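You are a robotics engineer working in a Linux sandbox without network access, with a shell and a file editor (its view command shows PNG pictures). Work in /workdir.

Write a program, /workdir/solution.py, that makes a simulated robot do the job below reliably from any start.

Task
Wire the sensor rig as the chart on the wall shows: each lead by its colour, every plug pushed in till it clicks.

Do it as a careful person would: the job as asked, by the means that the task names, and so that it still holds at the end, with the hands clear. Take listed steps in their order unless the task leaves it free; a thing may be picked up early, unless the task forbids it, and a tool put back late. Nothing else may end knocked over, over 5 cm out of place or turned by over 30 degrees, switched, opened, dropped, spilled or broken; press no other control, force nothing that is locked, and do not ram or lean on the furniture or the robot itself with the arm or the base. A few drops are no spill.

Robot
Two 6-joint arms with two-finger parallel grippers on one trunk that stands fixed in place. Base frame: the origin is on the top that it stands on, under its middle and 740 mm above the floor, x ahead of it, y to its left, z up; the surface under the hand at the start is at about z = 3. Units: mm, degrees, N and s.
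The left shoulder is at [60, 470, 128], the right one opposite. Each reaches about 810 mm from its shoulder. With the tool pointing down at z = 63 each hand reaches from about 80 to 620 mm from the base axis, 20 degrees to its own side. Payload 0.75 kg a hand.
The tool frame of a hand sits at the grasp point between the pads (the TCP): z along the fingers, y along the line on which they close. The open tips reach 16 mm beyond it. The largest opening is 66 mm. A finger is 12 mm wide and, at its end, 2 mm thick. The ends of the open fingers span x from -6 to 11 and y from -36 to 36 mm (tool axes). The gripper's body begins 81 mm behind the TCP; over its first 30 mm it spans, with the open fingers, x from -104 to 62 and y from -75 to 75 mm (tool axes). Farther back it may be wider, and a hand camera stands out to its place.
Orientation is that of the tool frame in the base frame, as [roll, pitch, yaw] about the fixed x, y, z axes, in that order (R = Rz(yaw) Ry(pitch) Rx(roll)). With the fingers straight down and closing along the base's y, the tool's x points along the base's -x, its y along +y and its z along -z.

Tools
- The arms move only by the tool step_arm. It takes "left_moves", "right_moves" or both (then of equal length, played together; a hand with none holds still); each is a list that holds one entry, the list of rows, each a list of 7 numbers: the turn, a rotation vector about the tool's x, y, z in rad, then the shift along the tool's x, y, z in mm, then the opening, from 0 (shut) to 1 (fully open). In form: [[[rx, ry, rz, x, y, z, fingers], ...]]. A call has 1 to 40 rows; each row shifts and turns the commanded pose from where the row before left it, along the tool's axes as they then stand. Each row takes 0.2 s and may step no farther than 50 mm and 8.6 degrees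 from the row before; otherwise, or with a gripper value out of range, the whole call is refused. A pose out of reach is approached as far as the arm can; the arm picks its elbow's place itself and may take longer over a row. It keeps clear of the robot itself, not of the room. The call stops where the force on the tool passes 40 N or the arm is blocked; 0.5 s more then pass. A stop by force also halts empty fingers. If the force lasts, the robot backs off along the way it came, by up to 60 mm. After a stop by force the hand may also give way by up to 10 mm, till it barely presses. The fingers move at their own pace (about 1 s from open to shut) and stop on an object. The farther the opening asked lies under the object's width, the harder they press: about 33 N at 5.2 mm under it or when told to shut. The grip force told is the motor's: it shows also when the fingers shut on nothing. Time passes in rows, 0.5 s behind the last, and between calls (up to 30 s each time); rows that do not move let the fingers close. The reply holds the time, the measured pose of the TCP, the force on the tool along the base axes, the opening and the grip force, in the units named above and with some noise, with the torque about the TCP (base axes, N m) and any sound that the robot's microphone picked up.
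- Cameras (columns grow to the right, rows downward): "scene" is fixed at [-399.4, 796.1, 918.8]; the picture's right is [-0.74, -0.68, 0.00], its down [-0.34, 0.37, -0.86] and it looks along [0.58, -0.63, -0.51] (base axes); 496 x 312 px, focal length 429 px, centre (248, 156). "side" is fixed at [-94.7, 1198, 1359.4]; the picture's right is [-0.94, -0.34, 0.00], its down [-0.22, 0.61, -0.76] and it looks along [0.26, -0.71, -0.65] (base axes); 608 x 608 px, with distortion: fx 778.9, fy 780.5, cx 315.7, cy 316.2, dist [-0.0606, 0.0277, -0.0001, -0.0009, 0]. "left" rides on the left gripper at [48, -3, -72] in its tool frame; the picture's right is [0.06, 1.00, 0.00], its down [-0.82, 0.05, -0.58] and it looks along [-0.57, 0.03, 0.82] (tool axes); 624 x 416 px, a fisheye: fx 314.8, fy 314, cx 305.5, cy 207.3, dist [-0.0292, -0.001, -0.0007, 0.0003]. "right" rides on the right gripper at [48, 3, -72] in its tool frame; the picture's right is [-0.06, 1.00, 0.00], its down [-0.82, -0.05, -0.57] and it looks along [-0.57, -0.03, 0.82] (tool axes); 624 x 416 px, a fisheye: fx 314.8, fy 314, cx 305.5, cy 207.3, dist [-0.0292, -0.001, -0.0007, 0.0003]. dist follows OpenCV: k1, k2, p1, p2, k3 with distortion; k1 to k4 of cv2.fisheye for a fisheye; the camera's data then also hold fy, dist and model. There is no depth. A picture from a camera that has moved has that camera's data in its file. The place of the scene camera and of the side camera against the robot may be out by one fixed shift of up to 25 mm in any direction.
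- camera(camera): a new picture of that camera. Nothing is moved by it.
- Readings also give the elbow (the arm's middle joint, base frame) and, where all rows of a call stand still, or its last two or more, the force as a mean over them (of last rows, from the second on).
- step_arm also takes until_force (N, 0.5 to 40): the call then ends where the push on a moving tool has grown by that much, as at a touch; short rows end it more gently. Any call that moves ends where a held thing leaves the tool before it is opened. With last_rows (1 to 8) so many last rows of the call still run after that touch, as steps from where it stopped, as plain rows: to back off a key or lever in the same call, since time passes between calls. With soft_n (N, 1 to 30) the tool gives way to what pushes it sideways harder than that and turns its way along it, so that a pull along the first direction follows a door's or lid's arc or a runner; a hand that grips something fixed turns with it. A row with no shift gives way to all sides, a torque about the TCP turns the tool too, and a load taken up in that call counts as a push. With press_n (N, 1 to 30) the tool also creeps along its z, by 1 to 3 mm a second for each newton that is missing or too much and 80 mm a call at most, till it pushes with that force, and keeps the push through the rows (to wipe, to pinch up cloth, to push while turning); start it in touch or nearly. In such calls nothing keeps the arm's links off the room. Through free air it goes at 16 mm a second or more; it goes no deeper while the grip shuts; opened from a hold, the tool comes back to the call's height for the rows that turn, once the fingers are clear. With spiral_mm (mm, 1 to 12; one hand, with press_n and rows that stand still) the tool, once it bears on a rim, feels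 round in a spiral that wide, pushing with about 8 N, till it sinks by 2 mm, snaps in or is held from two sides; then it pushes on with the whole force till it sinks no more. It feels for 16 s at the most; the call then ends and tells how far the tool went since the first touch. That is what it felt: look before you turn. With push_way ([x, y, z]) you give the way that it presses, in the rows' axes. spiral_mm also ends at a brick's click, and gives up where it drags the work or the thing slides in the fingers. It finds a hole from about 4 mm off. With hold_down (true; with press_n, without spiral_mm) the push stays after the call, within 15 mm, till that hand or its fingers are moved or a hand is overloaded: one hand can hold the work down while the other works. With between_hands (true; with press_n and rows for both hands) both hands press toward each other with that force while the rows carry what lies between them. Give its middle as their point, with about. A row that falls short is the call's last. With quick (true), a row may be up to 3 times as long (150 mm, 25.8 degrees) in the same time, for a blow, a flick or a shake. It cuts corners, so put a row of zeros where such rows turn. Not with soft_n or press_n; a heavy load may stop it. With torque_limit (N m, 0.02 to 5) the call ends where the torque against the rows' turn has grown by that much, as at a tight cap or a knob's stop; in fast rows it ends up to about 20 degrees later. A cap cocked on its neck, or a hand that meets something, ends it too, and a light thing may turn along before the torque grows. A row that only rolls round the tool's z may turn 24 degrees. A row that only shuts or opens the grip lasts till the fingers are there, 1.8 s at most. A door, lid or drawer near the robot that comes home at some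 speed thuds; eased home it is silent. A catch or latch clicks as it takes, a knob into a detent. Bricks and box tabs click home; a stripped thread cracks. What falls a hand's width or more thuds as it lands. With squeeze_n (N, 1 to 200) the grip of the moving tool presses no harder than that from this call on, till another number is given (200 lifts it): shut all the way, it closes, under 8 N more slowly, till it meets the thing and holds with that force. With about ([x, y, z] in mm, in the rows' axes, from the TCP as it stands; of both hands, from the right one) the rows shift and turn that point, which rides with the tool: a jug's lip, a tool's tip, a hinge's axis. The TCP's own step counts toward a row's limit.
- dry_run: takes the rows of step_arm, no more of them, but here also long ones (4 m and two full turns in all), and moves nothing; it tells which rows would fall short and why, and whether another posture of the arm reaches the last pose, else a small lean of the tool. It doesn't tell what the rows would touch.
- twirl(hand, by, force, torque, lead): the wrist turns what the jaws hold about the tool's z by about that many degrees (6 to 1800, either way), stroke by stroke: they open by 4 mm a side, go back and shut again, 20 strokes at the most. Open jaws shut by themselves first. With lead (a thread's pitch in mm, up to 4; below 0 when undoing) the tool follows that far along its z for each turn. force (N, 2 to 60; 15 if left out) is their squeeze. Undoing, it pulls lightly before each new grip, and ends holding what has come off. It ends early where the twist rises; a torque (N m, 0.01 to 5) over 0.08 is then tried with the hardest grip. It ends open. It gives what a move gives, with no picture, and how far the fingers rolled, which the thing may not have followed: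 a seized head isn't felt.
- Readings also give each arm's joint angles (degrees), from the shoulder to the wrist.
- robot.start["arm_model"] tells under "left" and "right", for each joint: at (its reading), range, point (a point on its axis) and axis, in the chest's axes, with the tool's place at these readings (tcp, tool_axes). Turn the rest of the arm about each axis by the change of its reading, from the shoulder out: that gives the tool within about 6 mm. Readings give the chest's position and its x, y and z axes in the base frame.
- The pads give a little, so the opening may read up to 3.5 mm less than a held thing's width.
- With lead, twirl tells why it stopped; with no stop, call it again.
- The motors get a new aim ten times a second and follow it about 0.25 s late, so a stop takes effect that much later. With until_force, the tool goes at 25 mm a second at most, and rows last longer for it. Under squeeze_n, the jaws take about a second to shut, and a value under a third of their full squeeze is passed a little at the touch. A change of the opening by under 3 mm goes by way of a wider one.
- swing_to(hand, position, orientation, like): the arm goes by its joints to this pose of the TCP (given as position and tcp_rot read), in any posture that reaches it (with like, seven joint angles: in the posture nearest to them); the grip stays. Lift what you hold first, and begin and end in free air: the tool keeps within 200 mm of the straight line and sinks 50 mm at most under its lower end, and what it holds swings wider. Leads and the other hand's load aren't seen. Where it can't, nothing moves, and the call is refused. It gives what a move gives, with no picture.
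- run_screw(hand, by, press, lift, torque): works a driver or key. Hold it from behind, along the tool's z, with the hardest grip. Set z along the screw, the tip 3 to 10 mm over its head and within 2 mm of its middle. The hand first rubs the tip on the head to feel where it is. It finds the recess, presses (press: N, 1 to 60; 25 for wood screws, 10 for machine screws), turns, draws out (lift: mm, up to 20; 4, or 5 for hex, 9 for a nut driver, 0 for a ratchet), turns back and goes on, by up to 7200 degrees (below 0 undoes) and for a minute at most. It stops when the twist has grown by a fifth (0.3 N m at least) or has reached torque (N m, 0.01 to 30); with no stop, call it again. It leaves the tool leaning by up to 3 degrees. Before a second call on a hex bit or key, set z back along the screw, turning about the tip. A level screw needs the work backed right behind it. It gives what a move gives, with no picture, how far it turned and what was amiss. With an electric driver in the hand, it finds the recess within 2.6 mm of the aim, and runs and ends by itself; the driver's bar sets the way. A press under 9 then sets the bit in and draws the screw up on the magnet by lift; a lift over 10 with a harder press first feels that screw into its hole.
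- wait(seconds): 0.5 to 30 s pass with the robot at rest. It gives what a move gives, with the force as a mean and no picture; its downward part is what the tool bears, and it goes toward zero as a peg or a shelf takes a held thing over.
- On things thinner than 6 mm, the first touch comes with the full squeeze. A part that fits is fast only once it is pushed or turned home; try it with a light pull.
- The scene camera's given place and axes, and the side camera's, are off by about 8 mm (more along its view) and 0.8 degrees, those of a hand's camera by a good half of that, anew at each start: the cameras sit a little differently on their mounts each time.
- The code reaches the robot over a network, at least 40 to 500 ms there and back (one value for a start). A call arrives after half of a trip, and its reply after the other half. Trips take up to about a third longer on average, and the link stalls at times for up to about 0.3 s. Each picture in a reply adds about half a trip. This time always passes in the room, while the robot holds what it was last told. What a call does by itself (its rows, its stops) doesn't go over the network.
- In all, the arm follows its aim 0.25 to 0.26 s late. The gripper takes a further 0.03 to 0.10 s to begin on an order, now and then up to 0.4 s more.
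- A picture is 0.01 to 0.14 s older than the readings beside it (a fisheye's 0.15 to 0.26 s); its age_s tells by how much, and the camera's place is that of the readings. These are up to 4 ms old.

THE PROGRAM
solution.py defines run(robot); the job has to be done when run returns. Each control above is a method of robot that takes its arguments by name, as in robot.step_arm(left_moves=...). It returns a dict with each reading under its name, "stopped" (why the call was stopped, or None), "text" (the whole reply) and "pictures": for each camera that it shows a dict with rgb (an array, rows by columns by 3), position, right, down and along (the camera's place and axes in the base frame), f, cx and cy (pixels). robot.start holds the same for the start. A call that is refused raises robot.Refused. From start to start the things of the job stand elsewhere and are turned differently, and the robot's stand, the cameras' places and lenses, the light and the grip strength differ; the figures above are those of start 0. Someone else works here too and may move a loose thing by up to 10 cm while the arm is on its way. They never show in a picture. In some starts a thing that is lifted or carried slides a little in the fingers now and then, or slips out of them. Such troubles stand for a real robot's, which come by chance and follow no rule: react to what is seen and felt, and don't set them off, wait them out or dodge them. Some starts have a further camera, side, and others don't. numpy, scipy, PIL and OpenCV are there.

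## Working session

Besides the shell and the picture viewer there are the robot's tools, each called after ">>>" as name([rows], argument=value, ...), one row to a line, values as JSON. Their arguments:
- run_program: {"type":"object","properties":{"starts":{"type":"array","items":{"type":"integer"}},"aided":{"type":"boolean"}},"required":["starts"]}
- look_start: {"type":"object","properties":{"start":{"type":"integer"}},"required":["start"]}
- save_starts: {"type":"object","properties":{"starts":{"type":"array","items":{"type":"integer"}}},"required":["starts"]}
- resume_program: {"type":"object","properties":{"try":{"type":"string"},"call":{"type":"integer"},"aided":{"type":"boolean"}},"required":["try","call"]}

Start 0 reads:
clock: 0.0
left_position: [395.6, 468.6, 230.6]
left_tcp_rot: [179.9, -1.1, 180.0]
left_wrist_force: [-0.5, -0.4, -0.3]
left_ft_torque: [0.0, 0.0, -0.02]
left_finger_gap: 65.8
left_grip_force: 0.1
left_joint angles: [0.3, -3.8, 0.0, 94.0, -0.1, 90.9, 0.2]
left_elbow: [98.1, 470.4, 430.8]
right_position: [334.0, -396.0, 237.2]
right_tcp_rot: [-179.6, -1.0, -179.9]
right_wrist_force: [-0.1, -0.5, 0.5]
right_ft_torque: [-0.01, 0.03, 0.01]
right_finger_gap: 66.3
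right_grip_force: 0.1
right_joint angles: [15.2, -13.6, 0.0, 102.9, -0.1, 91.8, 15.0]
right_elbow: [46.1, -471.0, 432.8]
chest position: [0.1, -0.1, 128.0]
chest axes: [[1.0, 0.0, 0.0], [0.0, 1.0, 0.0], [0.0, 0.0, 1.0]]
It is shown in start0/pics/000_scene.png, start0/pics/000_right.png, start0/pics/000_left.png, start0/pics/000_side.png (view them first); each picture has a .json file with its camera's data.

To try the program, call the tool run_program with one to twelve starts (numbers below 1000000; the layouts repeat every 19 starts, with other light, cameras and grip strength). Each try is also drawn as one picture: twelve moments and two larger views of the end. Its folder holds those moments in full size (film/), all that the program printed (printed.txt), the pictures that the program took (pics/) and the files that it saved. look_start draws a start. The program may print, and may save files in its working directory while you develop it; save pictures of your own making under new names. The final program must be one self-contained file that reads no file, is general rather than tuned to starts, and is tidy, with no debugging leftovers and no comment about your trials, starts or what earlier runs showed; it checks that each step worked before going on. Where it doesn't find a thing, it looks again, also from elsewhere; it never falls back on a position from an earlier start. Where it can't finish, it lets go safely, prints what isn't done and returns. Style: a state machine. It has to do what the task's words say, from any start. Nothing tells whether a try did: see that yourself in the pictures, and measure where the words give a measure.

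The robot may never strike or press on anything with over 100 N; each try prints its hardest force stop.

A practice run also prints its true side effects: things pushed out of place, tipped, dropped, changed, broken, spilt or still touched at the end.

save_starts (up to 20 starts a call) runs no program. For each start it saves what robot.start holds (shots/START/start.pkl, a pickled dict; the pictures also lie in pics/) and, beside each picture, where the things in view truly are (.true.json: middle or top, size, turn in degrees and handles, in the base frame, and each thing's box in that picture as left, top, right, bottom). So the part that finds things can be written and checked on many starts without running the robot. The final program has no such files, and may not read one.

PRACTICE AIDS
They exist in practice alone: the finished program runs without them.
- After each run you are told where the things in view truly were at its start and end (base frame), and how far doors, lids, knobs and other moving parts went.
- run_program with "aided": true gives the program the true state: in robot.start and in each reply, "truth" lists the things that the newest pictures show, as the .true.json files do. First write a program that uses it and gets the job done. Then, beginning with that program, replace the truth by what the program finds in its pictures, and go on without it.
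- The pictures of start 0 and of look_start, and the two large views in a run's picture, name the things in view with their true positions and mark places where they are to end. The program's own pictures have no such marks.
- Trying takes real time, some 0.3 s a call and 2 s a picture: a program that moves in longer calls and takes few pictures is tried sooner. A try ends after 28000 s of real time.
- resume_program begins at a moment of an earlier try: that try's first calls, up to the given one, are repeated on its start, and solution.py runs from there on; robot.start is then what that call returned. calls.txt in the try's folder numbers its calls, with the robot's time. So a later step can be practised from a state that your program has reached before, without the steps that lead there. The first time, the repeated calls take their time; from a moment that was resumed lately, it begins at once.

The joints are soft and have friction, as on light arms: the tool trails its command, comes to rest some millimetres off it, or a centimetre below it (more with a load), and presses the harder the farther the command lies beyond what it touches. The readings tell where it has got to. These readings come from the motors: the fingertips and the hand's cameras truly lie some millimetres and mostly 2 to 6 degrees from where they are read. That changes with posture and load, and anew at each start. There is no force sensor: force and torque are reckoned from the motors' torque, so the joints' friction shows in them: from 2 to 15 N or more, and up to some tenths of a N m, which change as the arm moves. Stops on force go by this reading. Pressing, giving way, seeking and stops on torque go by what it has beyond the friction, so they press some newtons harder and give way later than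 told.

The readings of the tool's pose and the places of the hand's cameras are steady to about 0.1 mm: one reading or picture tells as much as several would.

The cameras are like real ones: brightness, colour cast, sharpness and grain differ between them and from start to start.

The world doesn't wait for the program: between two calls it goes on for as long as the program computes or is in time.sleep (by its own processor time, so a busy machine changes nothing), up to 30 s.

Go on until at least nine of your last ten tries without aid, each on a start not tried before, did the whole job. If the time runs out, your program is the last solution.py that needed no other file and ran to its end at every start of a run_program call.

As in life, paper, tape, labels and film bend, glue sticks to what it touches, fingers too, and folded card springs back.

```bash
cd /workdir; ls -laR . | head -50; cat start0/pics/*.json; nproc; free -g; python3 -c "import cv2, scipy, numpy; print(cv2.__version__, scipy.__version__, numpy.__version__)"; pip list 2>/dev/null
```

```text
.:
total 16
drwxr-xr-x  4 agent agent 4096 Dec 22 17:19 .
drwxr-xr-x 22 root  root  4096 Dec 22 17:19 ..
drwxr-xr-x  2 agent agent 4096 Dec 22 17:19 pics
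drwxr-xr-x  3 agent agent 4096 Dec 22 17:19 start0

./pics:
total 8
drwxr-xr-x 2 agent agent 4096 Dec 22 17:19 .
drwxr-xr-x 4 agent agent 4096 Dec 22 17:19 ..

./start0:
total 12
drwxr-xr-x 3 agent agent 4096 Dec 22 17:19 .
drwxr-xr-x 4 agent agent 4096 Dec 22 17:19 ..
drwxr-xr-x 2 agent agent 4096 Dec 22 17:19 pics

./start0/pics:
total 1284
drwxr-xr-x 2 agent agent   4096 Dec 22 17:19 .
drwxr-xr-x 3 agent agent   4096 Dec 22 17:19 ..
-rw-r--r-- 1 agent agent    271 Jan  1  1970 000_left.json
-rw-r--r-- 1 agent agent 280334 Jan  1  1970 000_left.png
-rw-r--r-- 1 agent agent    275 Jan  1  1970 000_right.json
-rw-r--r-- 1 agent agent 305843 Jan  1  1970 000_right.png
-rw-r--r-- 1 agent agent    195 Jan  1  1970 000_scene.json
-rw-r--r-- 1 agent agent 232916 Jan  1  1970 000_scene.png
-rw-r--r-- 1 agent agent    277 Jan  1  1970 000_side.json
-rw-r--r-- 1 agent agent 464507 Jan  1  1970 000_side.png
{"position": [349.4, 465.4, 302.3], "right": [-0.0607, 0.9982, 0.0014], "down": [0.8279, 0.0496, 0.5586], "along": [0.5575, 0.035, -0.8294], "f": 314.8, "cx": 305.5, "cy": 207.3, "fy": 314.0, "dist": [-0.0292, -0.001, -0.0007, 0.0003], "model": "fisheye", "age_s": 0.184}{"position": [286.2, -393.5, 310.5], "right": [0.0566, 0.9983, -0.0084], "down": [0.8277, -0.0422, 0.5595], "along": [0.5582, -0.0386, -0.8288], "f": 314.8, "cx": 305.5, "cy": 207.3, "fy": 314.0, "dist": [-0.0292, -0.001, -0.0007, 0.0003], "model": "fisheye", "age_s": 0.164}{"position": [-399.4, 796.1, 918.8], "right": [-0.7355, -0.6775, 0.0], "down": [-0.345, 0.3745, -0.8606], "along": [0.5831, -0.633, -0.5092], "f": 428.6, "cx": 248.0, "cy": 156.0, "age_s": 0.044}{"position": [-94.7, 1198.0, 1359.4], "right": [-0.9409, -0.3387, 0.0], "down": [-0.2203, 0.6119, -0.7596], "along": [0.2573, -0.7147, -0.6504], "f":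 778.9, "cx": 315.7, "cy": 316.2, "fy": 780.5, "dist": [-0.0606, 0.0277, -0.0001, -0.0009, 0], "model": "radial", "age_s": 0.04}2
               total        used        free      shared  buff/cache   available
Mem:               3           0           3           0           0           3
Swap:              0           0           0
4.12.0 1.16.1 2.3.5
```

View /workdir/start0/pics/000_scene.png

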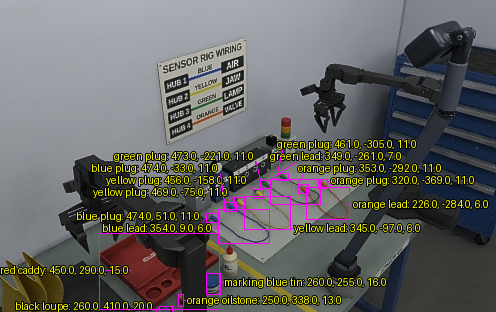

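View /workdir/start0/pics/000_side.png

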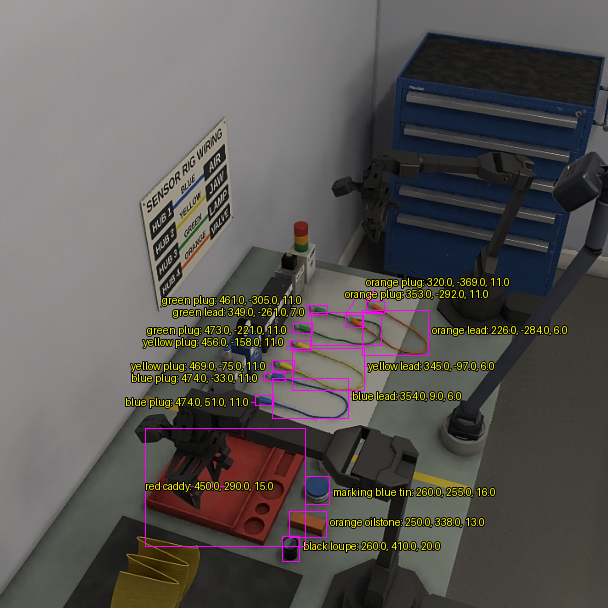

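View /workdir/start0/pics/000_left.png

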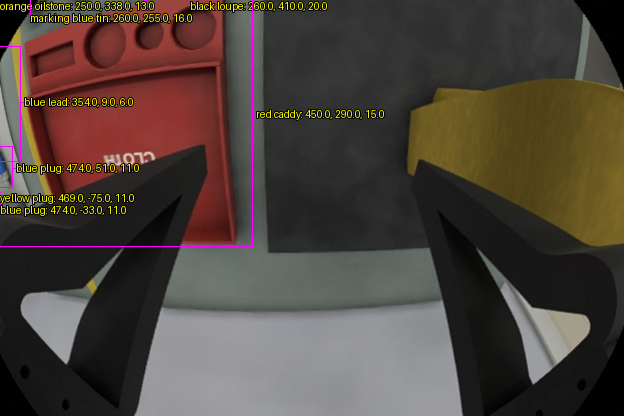

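View /workdir/start0/pics/000_right.png

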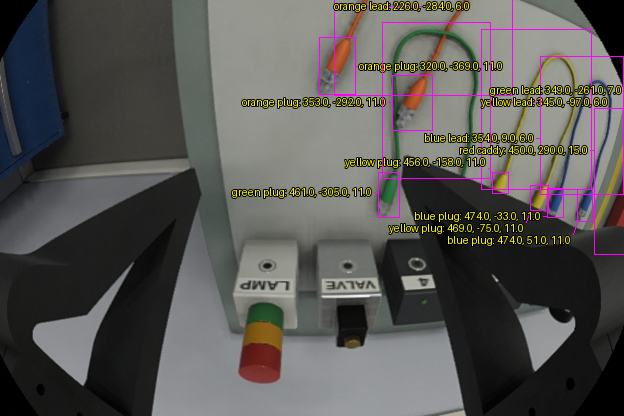

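>>> save_starts(starts=[0,1,2,3,4,5,6,7,8,9,10,11,12,13,14,15,16,17,18])

```text
shots/0: start.pkl, pics/000_scene.true.json, pics/000_right.true.json, pics/000_left.true.json, pics/000_side.true.json
shots/1: start.pkl, pics/000_scene.true.json, pics/000_right.true.json, pics/000_left.true.json, pics/000_side.true.json
shots/2: start.pkl, pics/000_scene.true.json, pics/000_right.true.json, pics/000_left.true.json, pics/000_side.true.json
shots/3: start.pkl, pics/000_scene.true.json, pics/000_right.true.json, pics/000_left.true.json, pics/000_side.true.json
shots/4: start.pkl, pics/000_scene.true.json, pics/000_right.true.json, pics/000_left.true.json, pics/000_side.true.json
shots/5: start.pkl, pics/000_scene.true.json, pics/000_right.true.json, pics/000_left.true.json, pics/000_side.true.json
shots/6: start.pkl, pics/000_scene.true.json, pics/000_right.true.json, pics/000_left.true.json, pics/000_side.true.json
shots/7: start.pkl, pics/000_scene.true.json, pics/000_right.true.json, pics/000_left.true.json, pics/000_side.true.json
shots/8: start.pkl, pics/000_scene.true.json, pics/000_right.true.json, pics/000_left.true.json, pics/000_side.true.json
shots/9: start.pkl, pics/000_scene.true.json, pics/000_right.true.json, pics/000_left.true.json, pics/000_side.true.json
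shots/10: start.pkl, pics/000_scene.true.json, pics/000_right.true.json, pics/000_left.true.json, pics/000_side.true.json
shots/11: start.pkl, pics/000_scene.true.json, pics/000_right.true.json, pics/000_left.true.json, pics/000_side.true.json
shots/12: start.pkl, pics/000_scene.true.json, pics/000_right.true.json, pics/000_left.true.json, pics/000_side.true.json
shots/13: start.pkl, pics/000_scene.true.json, pics/000_right.true.json, pics/000_left.true.json, pics/000_side.true.json
shots/14: start.pkl, pics/000_scene.true.json, pics/000_right.true.json, pics/000_left.true.json, pics/000_side.true.json
shots/15: start.pkl, pics/000_scene.true.json, pics/000_right.true.json, pics/000_left.true.json, pics/000_side.true.json
shots/16: start.pkl, pics/000_scene.true.json, pics/000_right.true.json, pics/000_left.true.json, pics/000_side.true.json
shots/17: start.pkl, pics/000_scene.true.json, pics/000_right.true.json, pics/000_left.true.json, pics/000_side.true.json
shots/18: start.pkl, pics/000_scene.true.json, pics/000_right.true.json, pics/000_left.true.json, pics/000_side.true.json
```

```bash
cd /workdir; ls shots/0 shots/0/pics; cat shots/0/pics/000_scene.true.json; echo; python3 -c "
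import pickle
d=pickle.load(open('shots/0/start.pkl','rb'))
for k,v in d.items():
    if k=='pictures':
        for c,p in v.items():
            print(c,{a:(b if a!='rgb' else b.shape) for a,b in p.items()})
    else: print(k,repr(v))
"
```

```text
shots/0:
pics
start.pkl

shots/0/pics:
000_left.json
000_left.png
000_left.true.json
000_right.json
000_right.png
000_right.true.json
000_scene.json
000_scene.png
000_scene.true.json
000_side.json
000_side.png
000_side.true.json
{"time_s": 0.0, "things": [{"name": "yellow lead", "centre": [345.0, -97.0, 6.0], "corners": [[274.0, -113.0, 5.0], [429.0, -153.0, 11.0], [443.0, -71.0, 11.0], [281.0, -63.0, 5.0]], "top_z": 11.0, "box": [244, 196, 290, 229]}, {"name": "yellow plug", "centre": [469.0, -75.0, 11.0], "size": [15.0, 15.0, 55.0], "yaw": -100.0, "tilt": 90, "foot_top_z": [3.0, 18.0], "box": [234, 197, 245, 206]}, {"name": "yellow plug", "centre": [456.0, -158.0, 11.0], "size": [15.0, 15.0, 55.0], "yaw": -100.0, "tilt": 90, "foot_top_z": [3.0, 18.0], "box": [253, 189, 263, 198]}, {"name": "blue lead", "centre": [354.0, 9.0, 6.0], "corners": [[288.0, 35.0, 5.0], [288.0, -19.0, 5.0], [448.0, -33.0, 11.0], [447.0, 51.0, 11.0]], "top_z": 11.0, "box": [218, 209, 269, 243]}, {"name": "blue plug", "centre": [474.0, 51.0, 11.0], "size": [15.0, 15.0, 55.0], "yaw": -90.0, "tilt": 90, "foot_top_z": [3.0, 19.0], "box": [206, 213, 219, 222]}, {"name": "blue plug", "centre": [474.0, -33.0, 11.0], "size": [15.0, 15.0, 55.0], "yaw": -90.0, "tilt": 90, "foot_top_z": [3.0, 19.0], "box": [224, 202, 236, 211]}, {"name": "orange lead", "centre": [226.0, -284.0, 6.0], "corners": [[154.0, -283.0, 2.0], [296.0, -359.0, 11.0], [329.0, -281.0, 11.0], [177.0, -235.0, 4.0]], "top_z": 11.0, "box": [306, 187, 349, 219]}, {"name": "orange plug", "centre":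 [353.0, -292.0, 11.0], "size": [15.0, 15.0, 55.0], "yaw": -113.0, "tilt": 90, "foot_top_z": [3.0, 18.0], "box": [298, 184, 308, 193]}, {"name": "orange plug", "centre": [320.0, -369.0, 11.0], "size": [15.0, 15.0, 55.0], "yaw": -113.0, "tilt": 90, "foot_top_z": [3.0, 19.0], "box": [318, 179, 327, 188]}, {"name": "green lead", "centre": [349.0, -261.0, 7.0], "corners": [[287.0, -234.0, 9.0], [289.0, -301.0, 8.0], [435.0, -301.0, 11.0], [447.0, -217.0, 11.0]], "top_z": 11.0, "box": [270, 179, 320, 204]}, {"name": "green plug", "centre": [473.0, -221.0, 11.0], "size": [15.0, 15.0, 55.0], "yaw": -98.0, "tilt": 90, "foot_top_z": [3.0, 19.0], "box": [260, 180, 271, 188]}, {"name": "green plug", "centre": [461.0, -305.0, 11.0], "size": [15.0, 15.0, 55.0], "yaw": -98.0, "tilt": 90, "foot_top_z": [3.0, 19.0], "box": [277, 173, 288, 180]}, {"name": "black loupe", "centre": [260.0, 410.0, 20.0], "size": [33.0, 33.0, 40.0], "yaw": -90.0, "tilt": 0, "foot_top_z": [0.0, 40.0], "box": [159, 306, 172, 312]}, {"name": "red caddy", "centre": [450.0, 290.0, 15.0], "size": [240.0, 264.0, 30.0], "yaw": -90.0, "tilt": 0, "foot_top_z": [0.0, 30.0], "box": [99, 233, 219, 309]}, {"name": "orange oilstone", "centre": [250.0, 338.0, 13.0], "size": [70.0, 25.0, 25.0], "yaw": 0.0, "tilt": 0, "foot_top_z": [0.0, 25.0], "box": [178, 294, 183, 306]}, {"name": "marking blue tin", "centre": [260.0, 255.0, 16.0], "size": [50.0, 50.0, 32.0], "yaw": -90.0, "tilt": 0, "foot_top_z": [0.0, 32.0], "box": [206, 273, 220, 294]}]}
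stopped None
text 'clock: 0.0\nleft_position: [395.6, 468.6, 230.6]\nleft_tcp_rot: [179.9, -1.1, 180.0]\nleft_wrist_force: [-0.5, -0.4, -0.3]\nleft_ft_torque: [0.0, 0.0, -0.02]\nleft_finger_gap: 65.8\nleft_grip_force: 0.1\nleft_joint angles: [0.3, -3.8, 0.0, 94.0, -0.1, 90.9, 0.2]\nleft_elbow: [98.1, 470.4, 430.8]\nright_position: [334.0, -396.0, 237.2]\nright_tcp_rot: [-179.6, -1.0, -179.9]\nright_wrist_force: [-0.1, -0.5, 0.5]\nright_ft_torque: [-0.01, 0.03, 0.01]\nright_finger_gap: 66.3\nright_grip_force: 0.1\nright_joint angles: [15.2, -13.6, 0.0, 102.9, -0.1, 91.8, 15.0]\nright_elbow: [46.1, -471.0, 432.8]\nchest position: [0.1, -0.1, 128.0]\nchest axes: [[1.0, 0.0, 0.0], [0.0, 1.0, 0.0], [0.0, 0.0, 1.0]]'
clock 0.0
left_position [395.6, 468.6, 230.6]
left_tcp_rot [179.9, -1.1, 180.0]
left_wrist_force [-0.5, -0.4, -0.3]
left_ft_torque [0.0, 0.0, -0.02]
left_finger_gap 65.8
left_grip_force 0.1
left_joint angles [0.3, -3.8, 0.0, 94.0, -0.1, 90.9, 0.2]
left_elbow [98.1, 470.4, 430.8]
right_position [334.0, -396.0, 237.2]
right_tcp_rot [-179.6, -1.0, -179.9]
right_wrist_force [-0.1, -0.5, 0.5]
right_ft_torque [-0.01, 0.03, 0.01]
right_finger_gap 66.3
right_grip_force 0.1
right_joint angles [15.2, -13.6, 0.0, 102.9, -0.1, 91.8, 15.0]
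right_elbow [46.1, -471.0, 432.8]
chest position [0.1, -0.1, 128.0]
chest axes [[1.0, 0.0, 0.0], [0.0, 1.0, 0.0], [0.0, 0.0, 1.0]]
scene {'position': array([-399.4,  796.1,  918.8]), 'right': array([-0.7355, -0.6775,  0.    ]), 'down': array([-0.345 ,  0.3745, -0.8606]), 'along': array([ 0.5831, -0.633 , -0.5092]), 'f': 428.6, 'cx': 248.0, 'cy': 156.0, 'age_s': 0.044, 'rgb': (312, 496, 3)}
right {'position': array([ 286.2, -393.5,  310.5]), 'right': array([ 0.0566,  0.9983, -0.0084]), 'down': array([ 0.8277, -0.0422,  0.5595]), 'along': array([ 0.5582, -0.0386, -0.8288]), 'f': 314.8, 'cx': 305.5, 'cy': 207.3, 'fy': 314.0, 'dist': array([-0.0292, -0.001 , -0.0007,  0.0003]), 'model': 'fisheye', 'age_s': 0.164, 'rgb': (416, 624, 3)}
left {'position': array([349.4, 465.4, 302.3]), 'right': array([-0.0607,  0.9982,  0.0014]), 'down': array([0.8279, 0.0496, 0.5586]), 'along': array([ 0.5575,  0.035 , -0.8294]), 'f': 314.8, 'cx': 305.5, 'cy': 207.3, 'fy': 314.0, 'dist': array([-0.0292, -0.001 , -0.0007,  0.0003]), 'model': 'fisheye', 'age_s': 0.184, 'rgb': (416, 624, 3)}
side {'position': array([ -94.7, 1198. , 1359.4]), 'right': array([-0.9409, -0.3387,  0.    ]), 'down': array([-0.2203,  0.6119, -0.7596]), 'along': array([ 0.2573, -0.7147, -0.6504]), 'f': 778.9, 'cx': 315.7, 'cy': 316.2, 'fy': 780.5, 'dist': array([-0.0606,  0.0277, -0.0001, -0.0009,  0.    ]), 'model': 'radial', 'age_s': 0.04, 'rgb': (608, 608, 3)}
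arm_model {'left': {'at': [0.28, -3.84, 0.0, 94.04, -0.09, 90.92, 0.24], 'range': [[-175.0, 175.0], [-104.0, 70.0], [0.0, 0.0], [2.0, 178.0], [-175.0, 175.0], [-105.0, 126.0], [-175.0, 175.0]], 'point': [[60.0, 470.0, -48.0], [60.0, 470.0, 0.0], [60.0, 470.0, 0.0], [99.3, 469.8, 303.4], [299.3, 468.8, 302.7], [399.3, 468.3, 302.3], [397.3, 468.5, 197.6]], 'axis': [[0.0, 0.0, -1.0], [0.005, 1.0, 0.0], [0.0, 0.0, 0.0], [0.005, 1.0, 0.0], [-1.0, 0.005, 0.0034], [0.005, 1.0, 0.0016], [0.0195, -0.0017, 0.9998]], 'slides': [False, False, False, False, False, False, False], 'tcp': [395.5, 468.7, 102.6], 'tool_axes': [[-0.9998, -0.0001, 0.0187], [0.0, 1.0, 0.0017], [-0.0187, 0.0017, -0.9998]]}, 'right': {'at': [15.16, -13.59, 0.0, 102.92, -0.07, 91.78, 14.98], 'range': [[-175.0, 175.0], [-104.0, 70.0], [0.0, 0.0], [2.0, 178.0], [-175.0, 175.0], [-105.0, 126.0], [-175.0, 175.0]], 'point': [[60.0, -470.0, -48.0], [60.0, -470.0, 0.0], [60.0, -470.0, 0.0], [47.8, -473.3, 305.6], [240.9, -421.0, 308.0], [337.4, -394.8, 309.1], [335.4, -395.5, 204.4]], 'axis': [[0.0, 0.0, 1.0], [-0.2616, 0.9652, 0.0], [0.0, 0.0, 0.0], [-0.2616, 0.9652, 0.0], [0.9651, 0.2616, 0.0117], [-0.2616, 0.9652, -0.0012], [-0.0184, -0.0062, -0.9998]], 'slides': [False, False, False, False, False, False, False], 'tcp': [333.8, -396.1, 109.4], 'tool_axes': [[-0.9998, -0.0024, 0.0176], [-0.0025, 1.0, -0.0062], [-0.0176, -0.0062, -0.9998]]}}
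```

```bash
cd /workdir; mkdir -p tmp; cat > tmp/mont.py <<'E'
import pickle,cv2,numpy as np
S=[pickle.load(open(f'shots/{i}/start.pkl','rb')) for i in range(19)]
def mont(ims,n):
    h=max(i.shape[0] for i in ims);w=max(i.shape[1] for i in ims)
    R=(len(ims)+n-1)//n
    o=np.zeros((R*h,n*w,3),np.uint8)
    for k,i in enumerate(ims):
        o[k//n*h:k//n*h+i.shape[0],k%n*w:k%n*w+i.shape[1]]=i
    return o
for i,s in enumerate(S):
    print(i,[ (c,s[c]['rgb'].shape[:2],round(s[c]['f'])) for c in ('scene','side','left','right') if c in s],s['scene']['position'],s['left_position'],s['right_position'],s['chest position'])
ims=[]
for i,s in enumerate(S):
    im=s['scene']['rgb'].copy(); cv2.putText(im,str(i),(5,20),0,0.7,(255,255,0),2); ims.append(im)
cv2.imwrite('tmp/m_scene0.png',mont(ims[:9],3)[...,::-1])
cv2.imwrite('tmp/m_scene1.png',mont(ims[9:],3)[...,::-1])
E
python3 tmp/mont.py
```

```text
Traceback (most recent call last):
  File "/workdir/tmp/mont.py", line 11, in <module>
    print(i,[ (c,s[c]['rgb'].shape[:2],round(s[c]['f'])) for c in ('scene','side','left','right') if c in s],s['scene']['position'],s['left_position'],s['right_position'],s['chest position'])
                                                                                                             ~^^^^^^^^^
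KeyError: 'scene'
```

```bash
cd /workdir; for i in $(seq 0 18); do python3 -c "
import pickle
d=pickle.load(open('shots/$i/start.pkl','rb'))
print($i,[k for k,v in d.items() if isinstance(v,dict)], [list(v.keys()) for k,v in d.items() if k=='pictures'])"; done
```

```text
0 ['pictures', 'arm_model'] [['scene', 'right', 'left', 'side']]
1 ['pictures', 'arm_model'] [['scene', 'right', 'left', 'side']]
2 ['pictures', 'arm_model'] [['scene', 'right', 'left', 'side']]
3 ['pictures', 'arm_model'] [['scene', 'right', 'left', 'side']]
4 ['pictures', 'arm_model'] [['scene', 'right', 'left', 'side']]
5 ['pictures', 'arm_model'] [['scene', 'right', 'left', 'side']]
6 ['pictures', 'arm_model'] [['scene', 'right', 'left', 'side']]
7 ['pictures', 'arm_model'] [['scene', 'right', 'left', 'side']]
8 ['pictures', 'arm_model'] [['scene', 'right', 'left', 'side']]
9 ['pictures', 'arm_model'] [['scene', 'right', 'left', 'side']]
10 ['pictures', 'arm_model'] [['scene', 'right', 'left', 'side']]
11 ['pictures', 'arm_model'] [['scene', 'right', 'left', 'side']]
12 ['pictures', 'arm_model'] [['scene', 'right', 'left', 'side']]
13 ['pictures', 'arm_model'] [['scene', 'right', 'left', 'side']]
14 ['pictures', 'arm_model'] [['scene', 'right', 'left', 'side']]
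15 ['pictures', 'arm_model'] [['scene', 'right', 'left', 'side']]
16 ['pictures', 'arm_model'] [['scene', 'right', 'left', 'side']]
17 ['pictures', 'arm_model'] [['scene', 'right', 'left', 'side']]
18 ['pictures', 'arm_model'] [['scene', 'right', 'left', 'side']]
```

```bash
cd /workdir; cat > tmp/mont.py <<'E'
import pickle,cv2,numpy as np
S=[pickle.load(open(f'shots/{i}/start.pkl','rb')) for i in range(19)]
def mont(ims,n):
    h=max(i.shape[0] for i in ims);w=max(i.shape[1] for i in ims)
    R=(len(ims)+n-1)//n
    o=np.zeros((R*h,n*w,3),np.uint8)
    for k,i in enumerate(ims):
        o[k//n*h:k//n*h+i.shape[0],k%n*w:k%n*w+i.shape[1]]=i
    return o
for i,s in enumerate(S):
    p=s['pictures']
    print(i,[ (c,p[c]['rgb'].shape[:2],round(p[c]['f'])) for c in ('scene','side','left','right') if c in p],p['scene']['position'],p['side']['position'],s['left_position'],s['right_position'],s['chest position'])
for c in ('scene','side','right'):
  ims=[]
  for i,s in enumerate(S):
    im=s['pictures'][c]['rgb'].copy(); cv2.putText(im,str(i),(5,20),0,0.7,(255,255,0),2); ims.append(im)
  cv2.imwrite(f'tmp/m_{c}0.png',mont(ims[:9],3)[...,::-1])
  cv2.imwrite(f'tmp/m_{c}1.png',mont(ims[9:],3)[...,::-1])
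E
python3 tmp/mont.py
```

```text
0 [('scene', (312, 496), 429), ('side', (608, 608), 779), ('left', (416, 624), 315), ('right', (416, 624), 315)] [-399.4  796.1  918.8] [ -94.7 1198.  1359.4] [395.6, 468.6, 230.6] [334.0, -396.0, 237.2] [0.1, -0.1, 128.0]
1 [('scene', (312, 496), 400), ('side', (608, 608), 779), ('left', (416, 624), 315), ('right', (416, 624), 315)] [-192.2  622.6  739.8] [-471.   946.  1407.2] [395.3, 470.7, 245.4] [362.6, -450.1, 252.7] [0.0, 0.0, 128.0]
2 [('scene', (312, 496), 429), ('side', (608, 608), 779), ('left', (416, 624), 315), ('right', (416, 624), 315)] [-135.1  832.8 1129.1] [  -23.  -1400.3  1183.2] [396.1, 469.1, 282.5] [318.1, -333.2, 289.7] [-0.2, -0.1, 128.0]
3 [('scene', (312, 496), 296), ('side', (608, 608), 779), ('left', (416, 624), 315), ('right', (416, 624), 315)] [ 63.7 542.  978.5] [-153.6  962.3 1560.4] [395.5, 469.8, 255.6] [313.1, -376.6, 262.7] [-0.3, -0.0, 128.1]
4 [('scene', (312, 496), 429), ('side', (608, 608), 497), ('left', (416, 624), 315), ('right', (416, 624), 315)] [  -57.1 -1157.4   796.1] [-165.7  325.2  623.4] [287.0, -1.5, 201.4] [372.0, -454.4, 316.3] [-0.0, -0.1, 128.1]
5 [('scene', (312, 496), 352), ('side', (608, 608), 502), ('left', (416, 624), 315), ('right', (416, 624), 315)] [ -59.3  389.7 1016.9] [ -58.6 -428.4 1007.7] [395.7, 468.9, 254.7] [359.5, -420.3, 261.3] [-0.1, -0.1, 128.0]
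6 [('scene', (312, 496), 383), ('side', (608, 608), 779), ('left', (416, 624), 315), ('right', (416, 624), 315)] [-136.2  289.7 1186.7] [   -4.6 -1049.9  1513.3] [287.3, -0.7, 202.4] [267.0, -397.4, 227.1] [0.0, -0.0, 128.0]
7 [('scene', (312, 496), 313), ('side', (608, 608), 779), ('left', (416, 624), 315), ('right', (416, 624), 315)] [ 44.  654.8 874.9] [-187.9 1159.7 1378.6] [394.6, 468.8, 202.1] [337.1, -375.4, 328.3] [-0.2, 0.0, 127.9]
8 [('scene', (312, 496), 374), ('side', (608, 608), 779), ('left', (416, 624), 315), ('right', (416, 624), 315)] [  73.8 -884.8  619.6] [ -178.7 -1491.3   981. ] [287.2, -2.0, 201.6] [287.7, -303.9, 326.9] [0.0, 0.1, 128.0]
9 [('scene', (312, 496), 376), ('side', (608, 608), 779), ('left', (416, 624), 315), ('right', (416, 624), 315)] [-87.4 544.2 901.3] [-417.4  970.3 1422.6] [394.9, 470.3, 236.8] [375.7, -416.3, 243.5] [0.0, 0.1, 128.1]
10 [('scene', (312, 496), 347), ('side', (608, 608), 779), ('left', (416, 624), 315), ('right', (416, 624), 315)] [  92.3 -841.7  694.8] [ -139.  -1412.1  1123.3] [287.3, -8.4, 201.6] [342.3, -407.6, 321.0] [0.1, -0.0, 128.0]
11 [('scene', (312, 496), 429), ('side', (608, 608), 508), ('left', (416, 624), 315), ('right', (416, 624), 315)] [ -368.3 -1334.8  1069.4] [ 231.1 -901.2  665.8] [287.0, -2.0, 201.8] [357.6, -375.3, 261.6] [-0.1, -0.1, 128.0]
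12 [('scene', (312, 496), 389), ('side', (608, 608), 779), ('left', (416, 624), 315), ('right', (416, 624), 315)] [142.4 555.8 994.1] [-400.6  806.3 1549. ] [396.1, 470.0, 257.6] [283.2, -394.8, 265.0] [0.0, -0.0, 127.8]
13 [('scene', (312, 496), 300), ('side', (608, 608), 779), ('left', (416, 624), 315), ('right', (416, 624), 315)] [ 44.9 601.9 924.2] [-180.8 1056.1 1477. ] [394.2, 468.6, 201.8] [274.2, -387.6, 311.1] [0.1, -0.2, 128.0]
14 [('scene', (312, 496), 328), ('side', (608, 608), 779), ('left', (416, 624), 315), ('right', (416, 624), 315)] [-13.4 638.  860.6] [-290.  1131.3 1353.2] [394.3, 469.8, 201.9] [310.2, -376.7, 320.9] [0.0, -0.1, 128.0]
15 [('scene', (312, 496), 429), ('side', (608, 608), 779), ('left', (416, 624), 315), ('right', (416, 624), 315)] [-444.2  771.4  949. ] [-168.1 1212.5 1330.9] [394.4, 469.6, 201.8] [252.0, -383.6, 323.1] [-0.1, -0.1, 128.0]
16 [('scene', (312, 496), 365), ('side', (608, 608), 779), ('left', (416, 624), 315), ('right', (416, 624), 315)] [ 177.7 -879.9  680.4] [   21.2 -1484.4  1095.8] [287.1, -14.4, 202.1] [293.3, -341.6, 293.7] [0.1, -0.0, 128.0]
17 [('scene', (312, 496), 346), ('side', (608, 608), 779), ('left', (416, 624), 315), ('right', (416, 624), 315)] [ 331.5 -881.7  704.3] [ -137.9 -1197.8  1332.3] [287.1, -13.6, 201.3] [277.4, -349.8, 321.0] [0.1, 0.0, 128.2]
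18 [('scene', (312, 496), 418), ('side', (608, 608), 779), ('left', (416, 624), 315), ('right', (416, 624), 315)] [ -51.6  845.4 1134.8] [  -28.1 -1397.5  1164.1] [394.5, 469.6, 202.0] [302.0, -413.2, 311.6] [-0.0, -0.0, 128.0]
```

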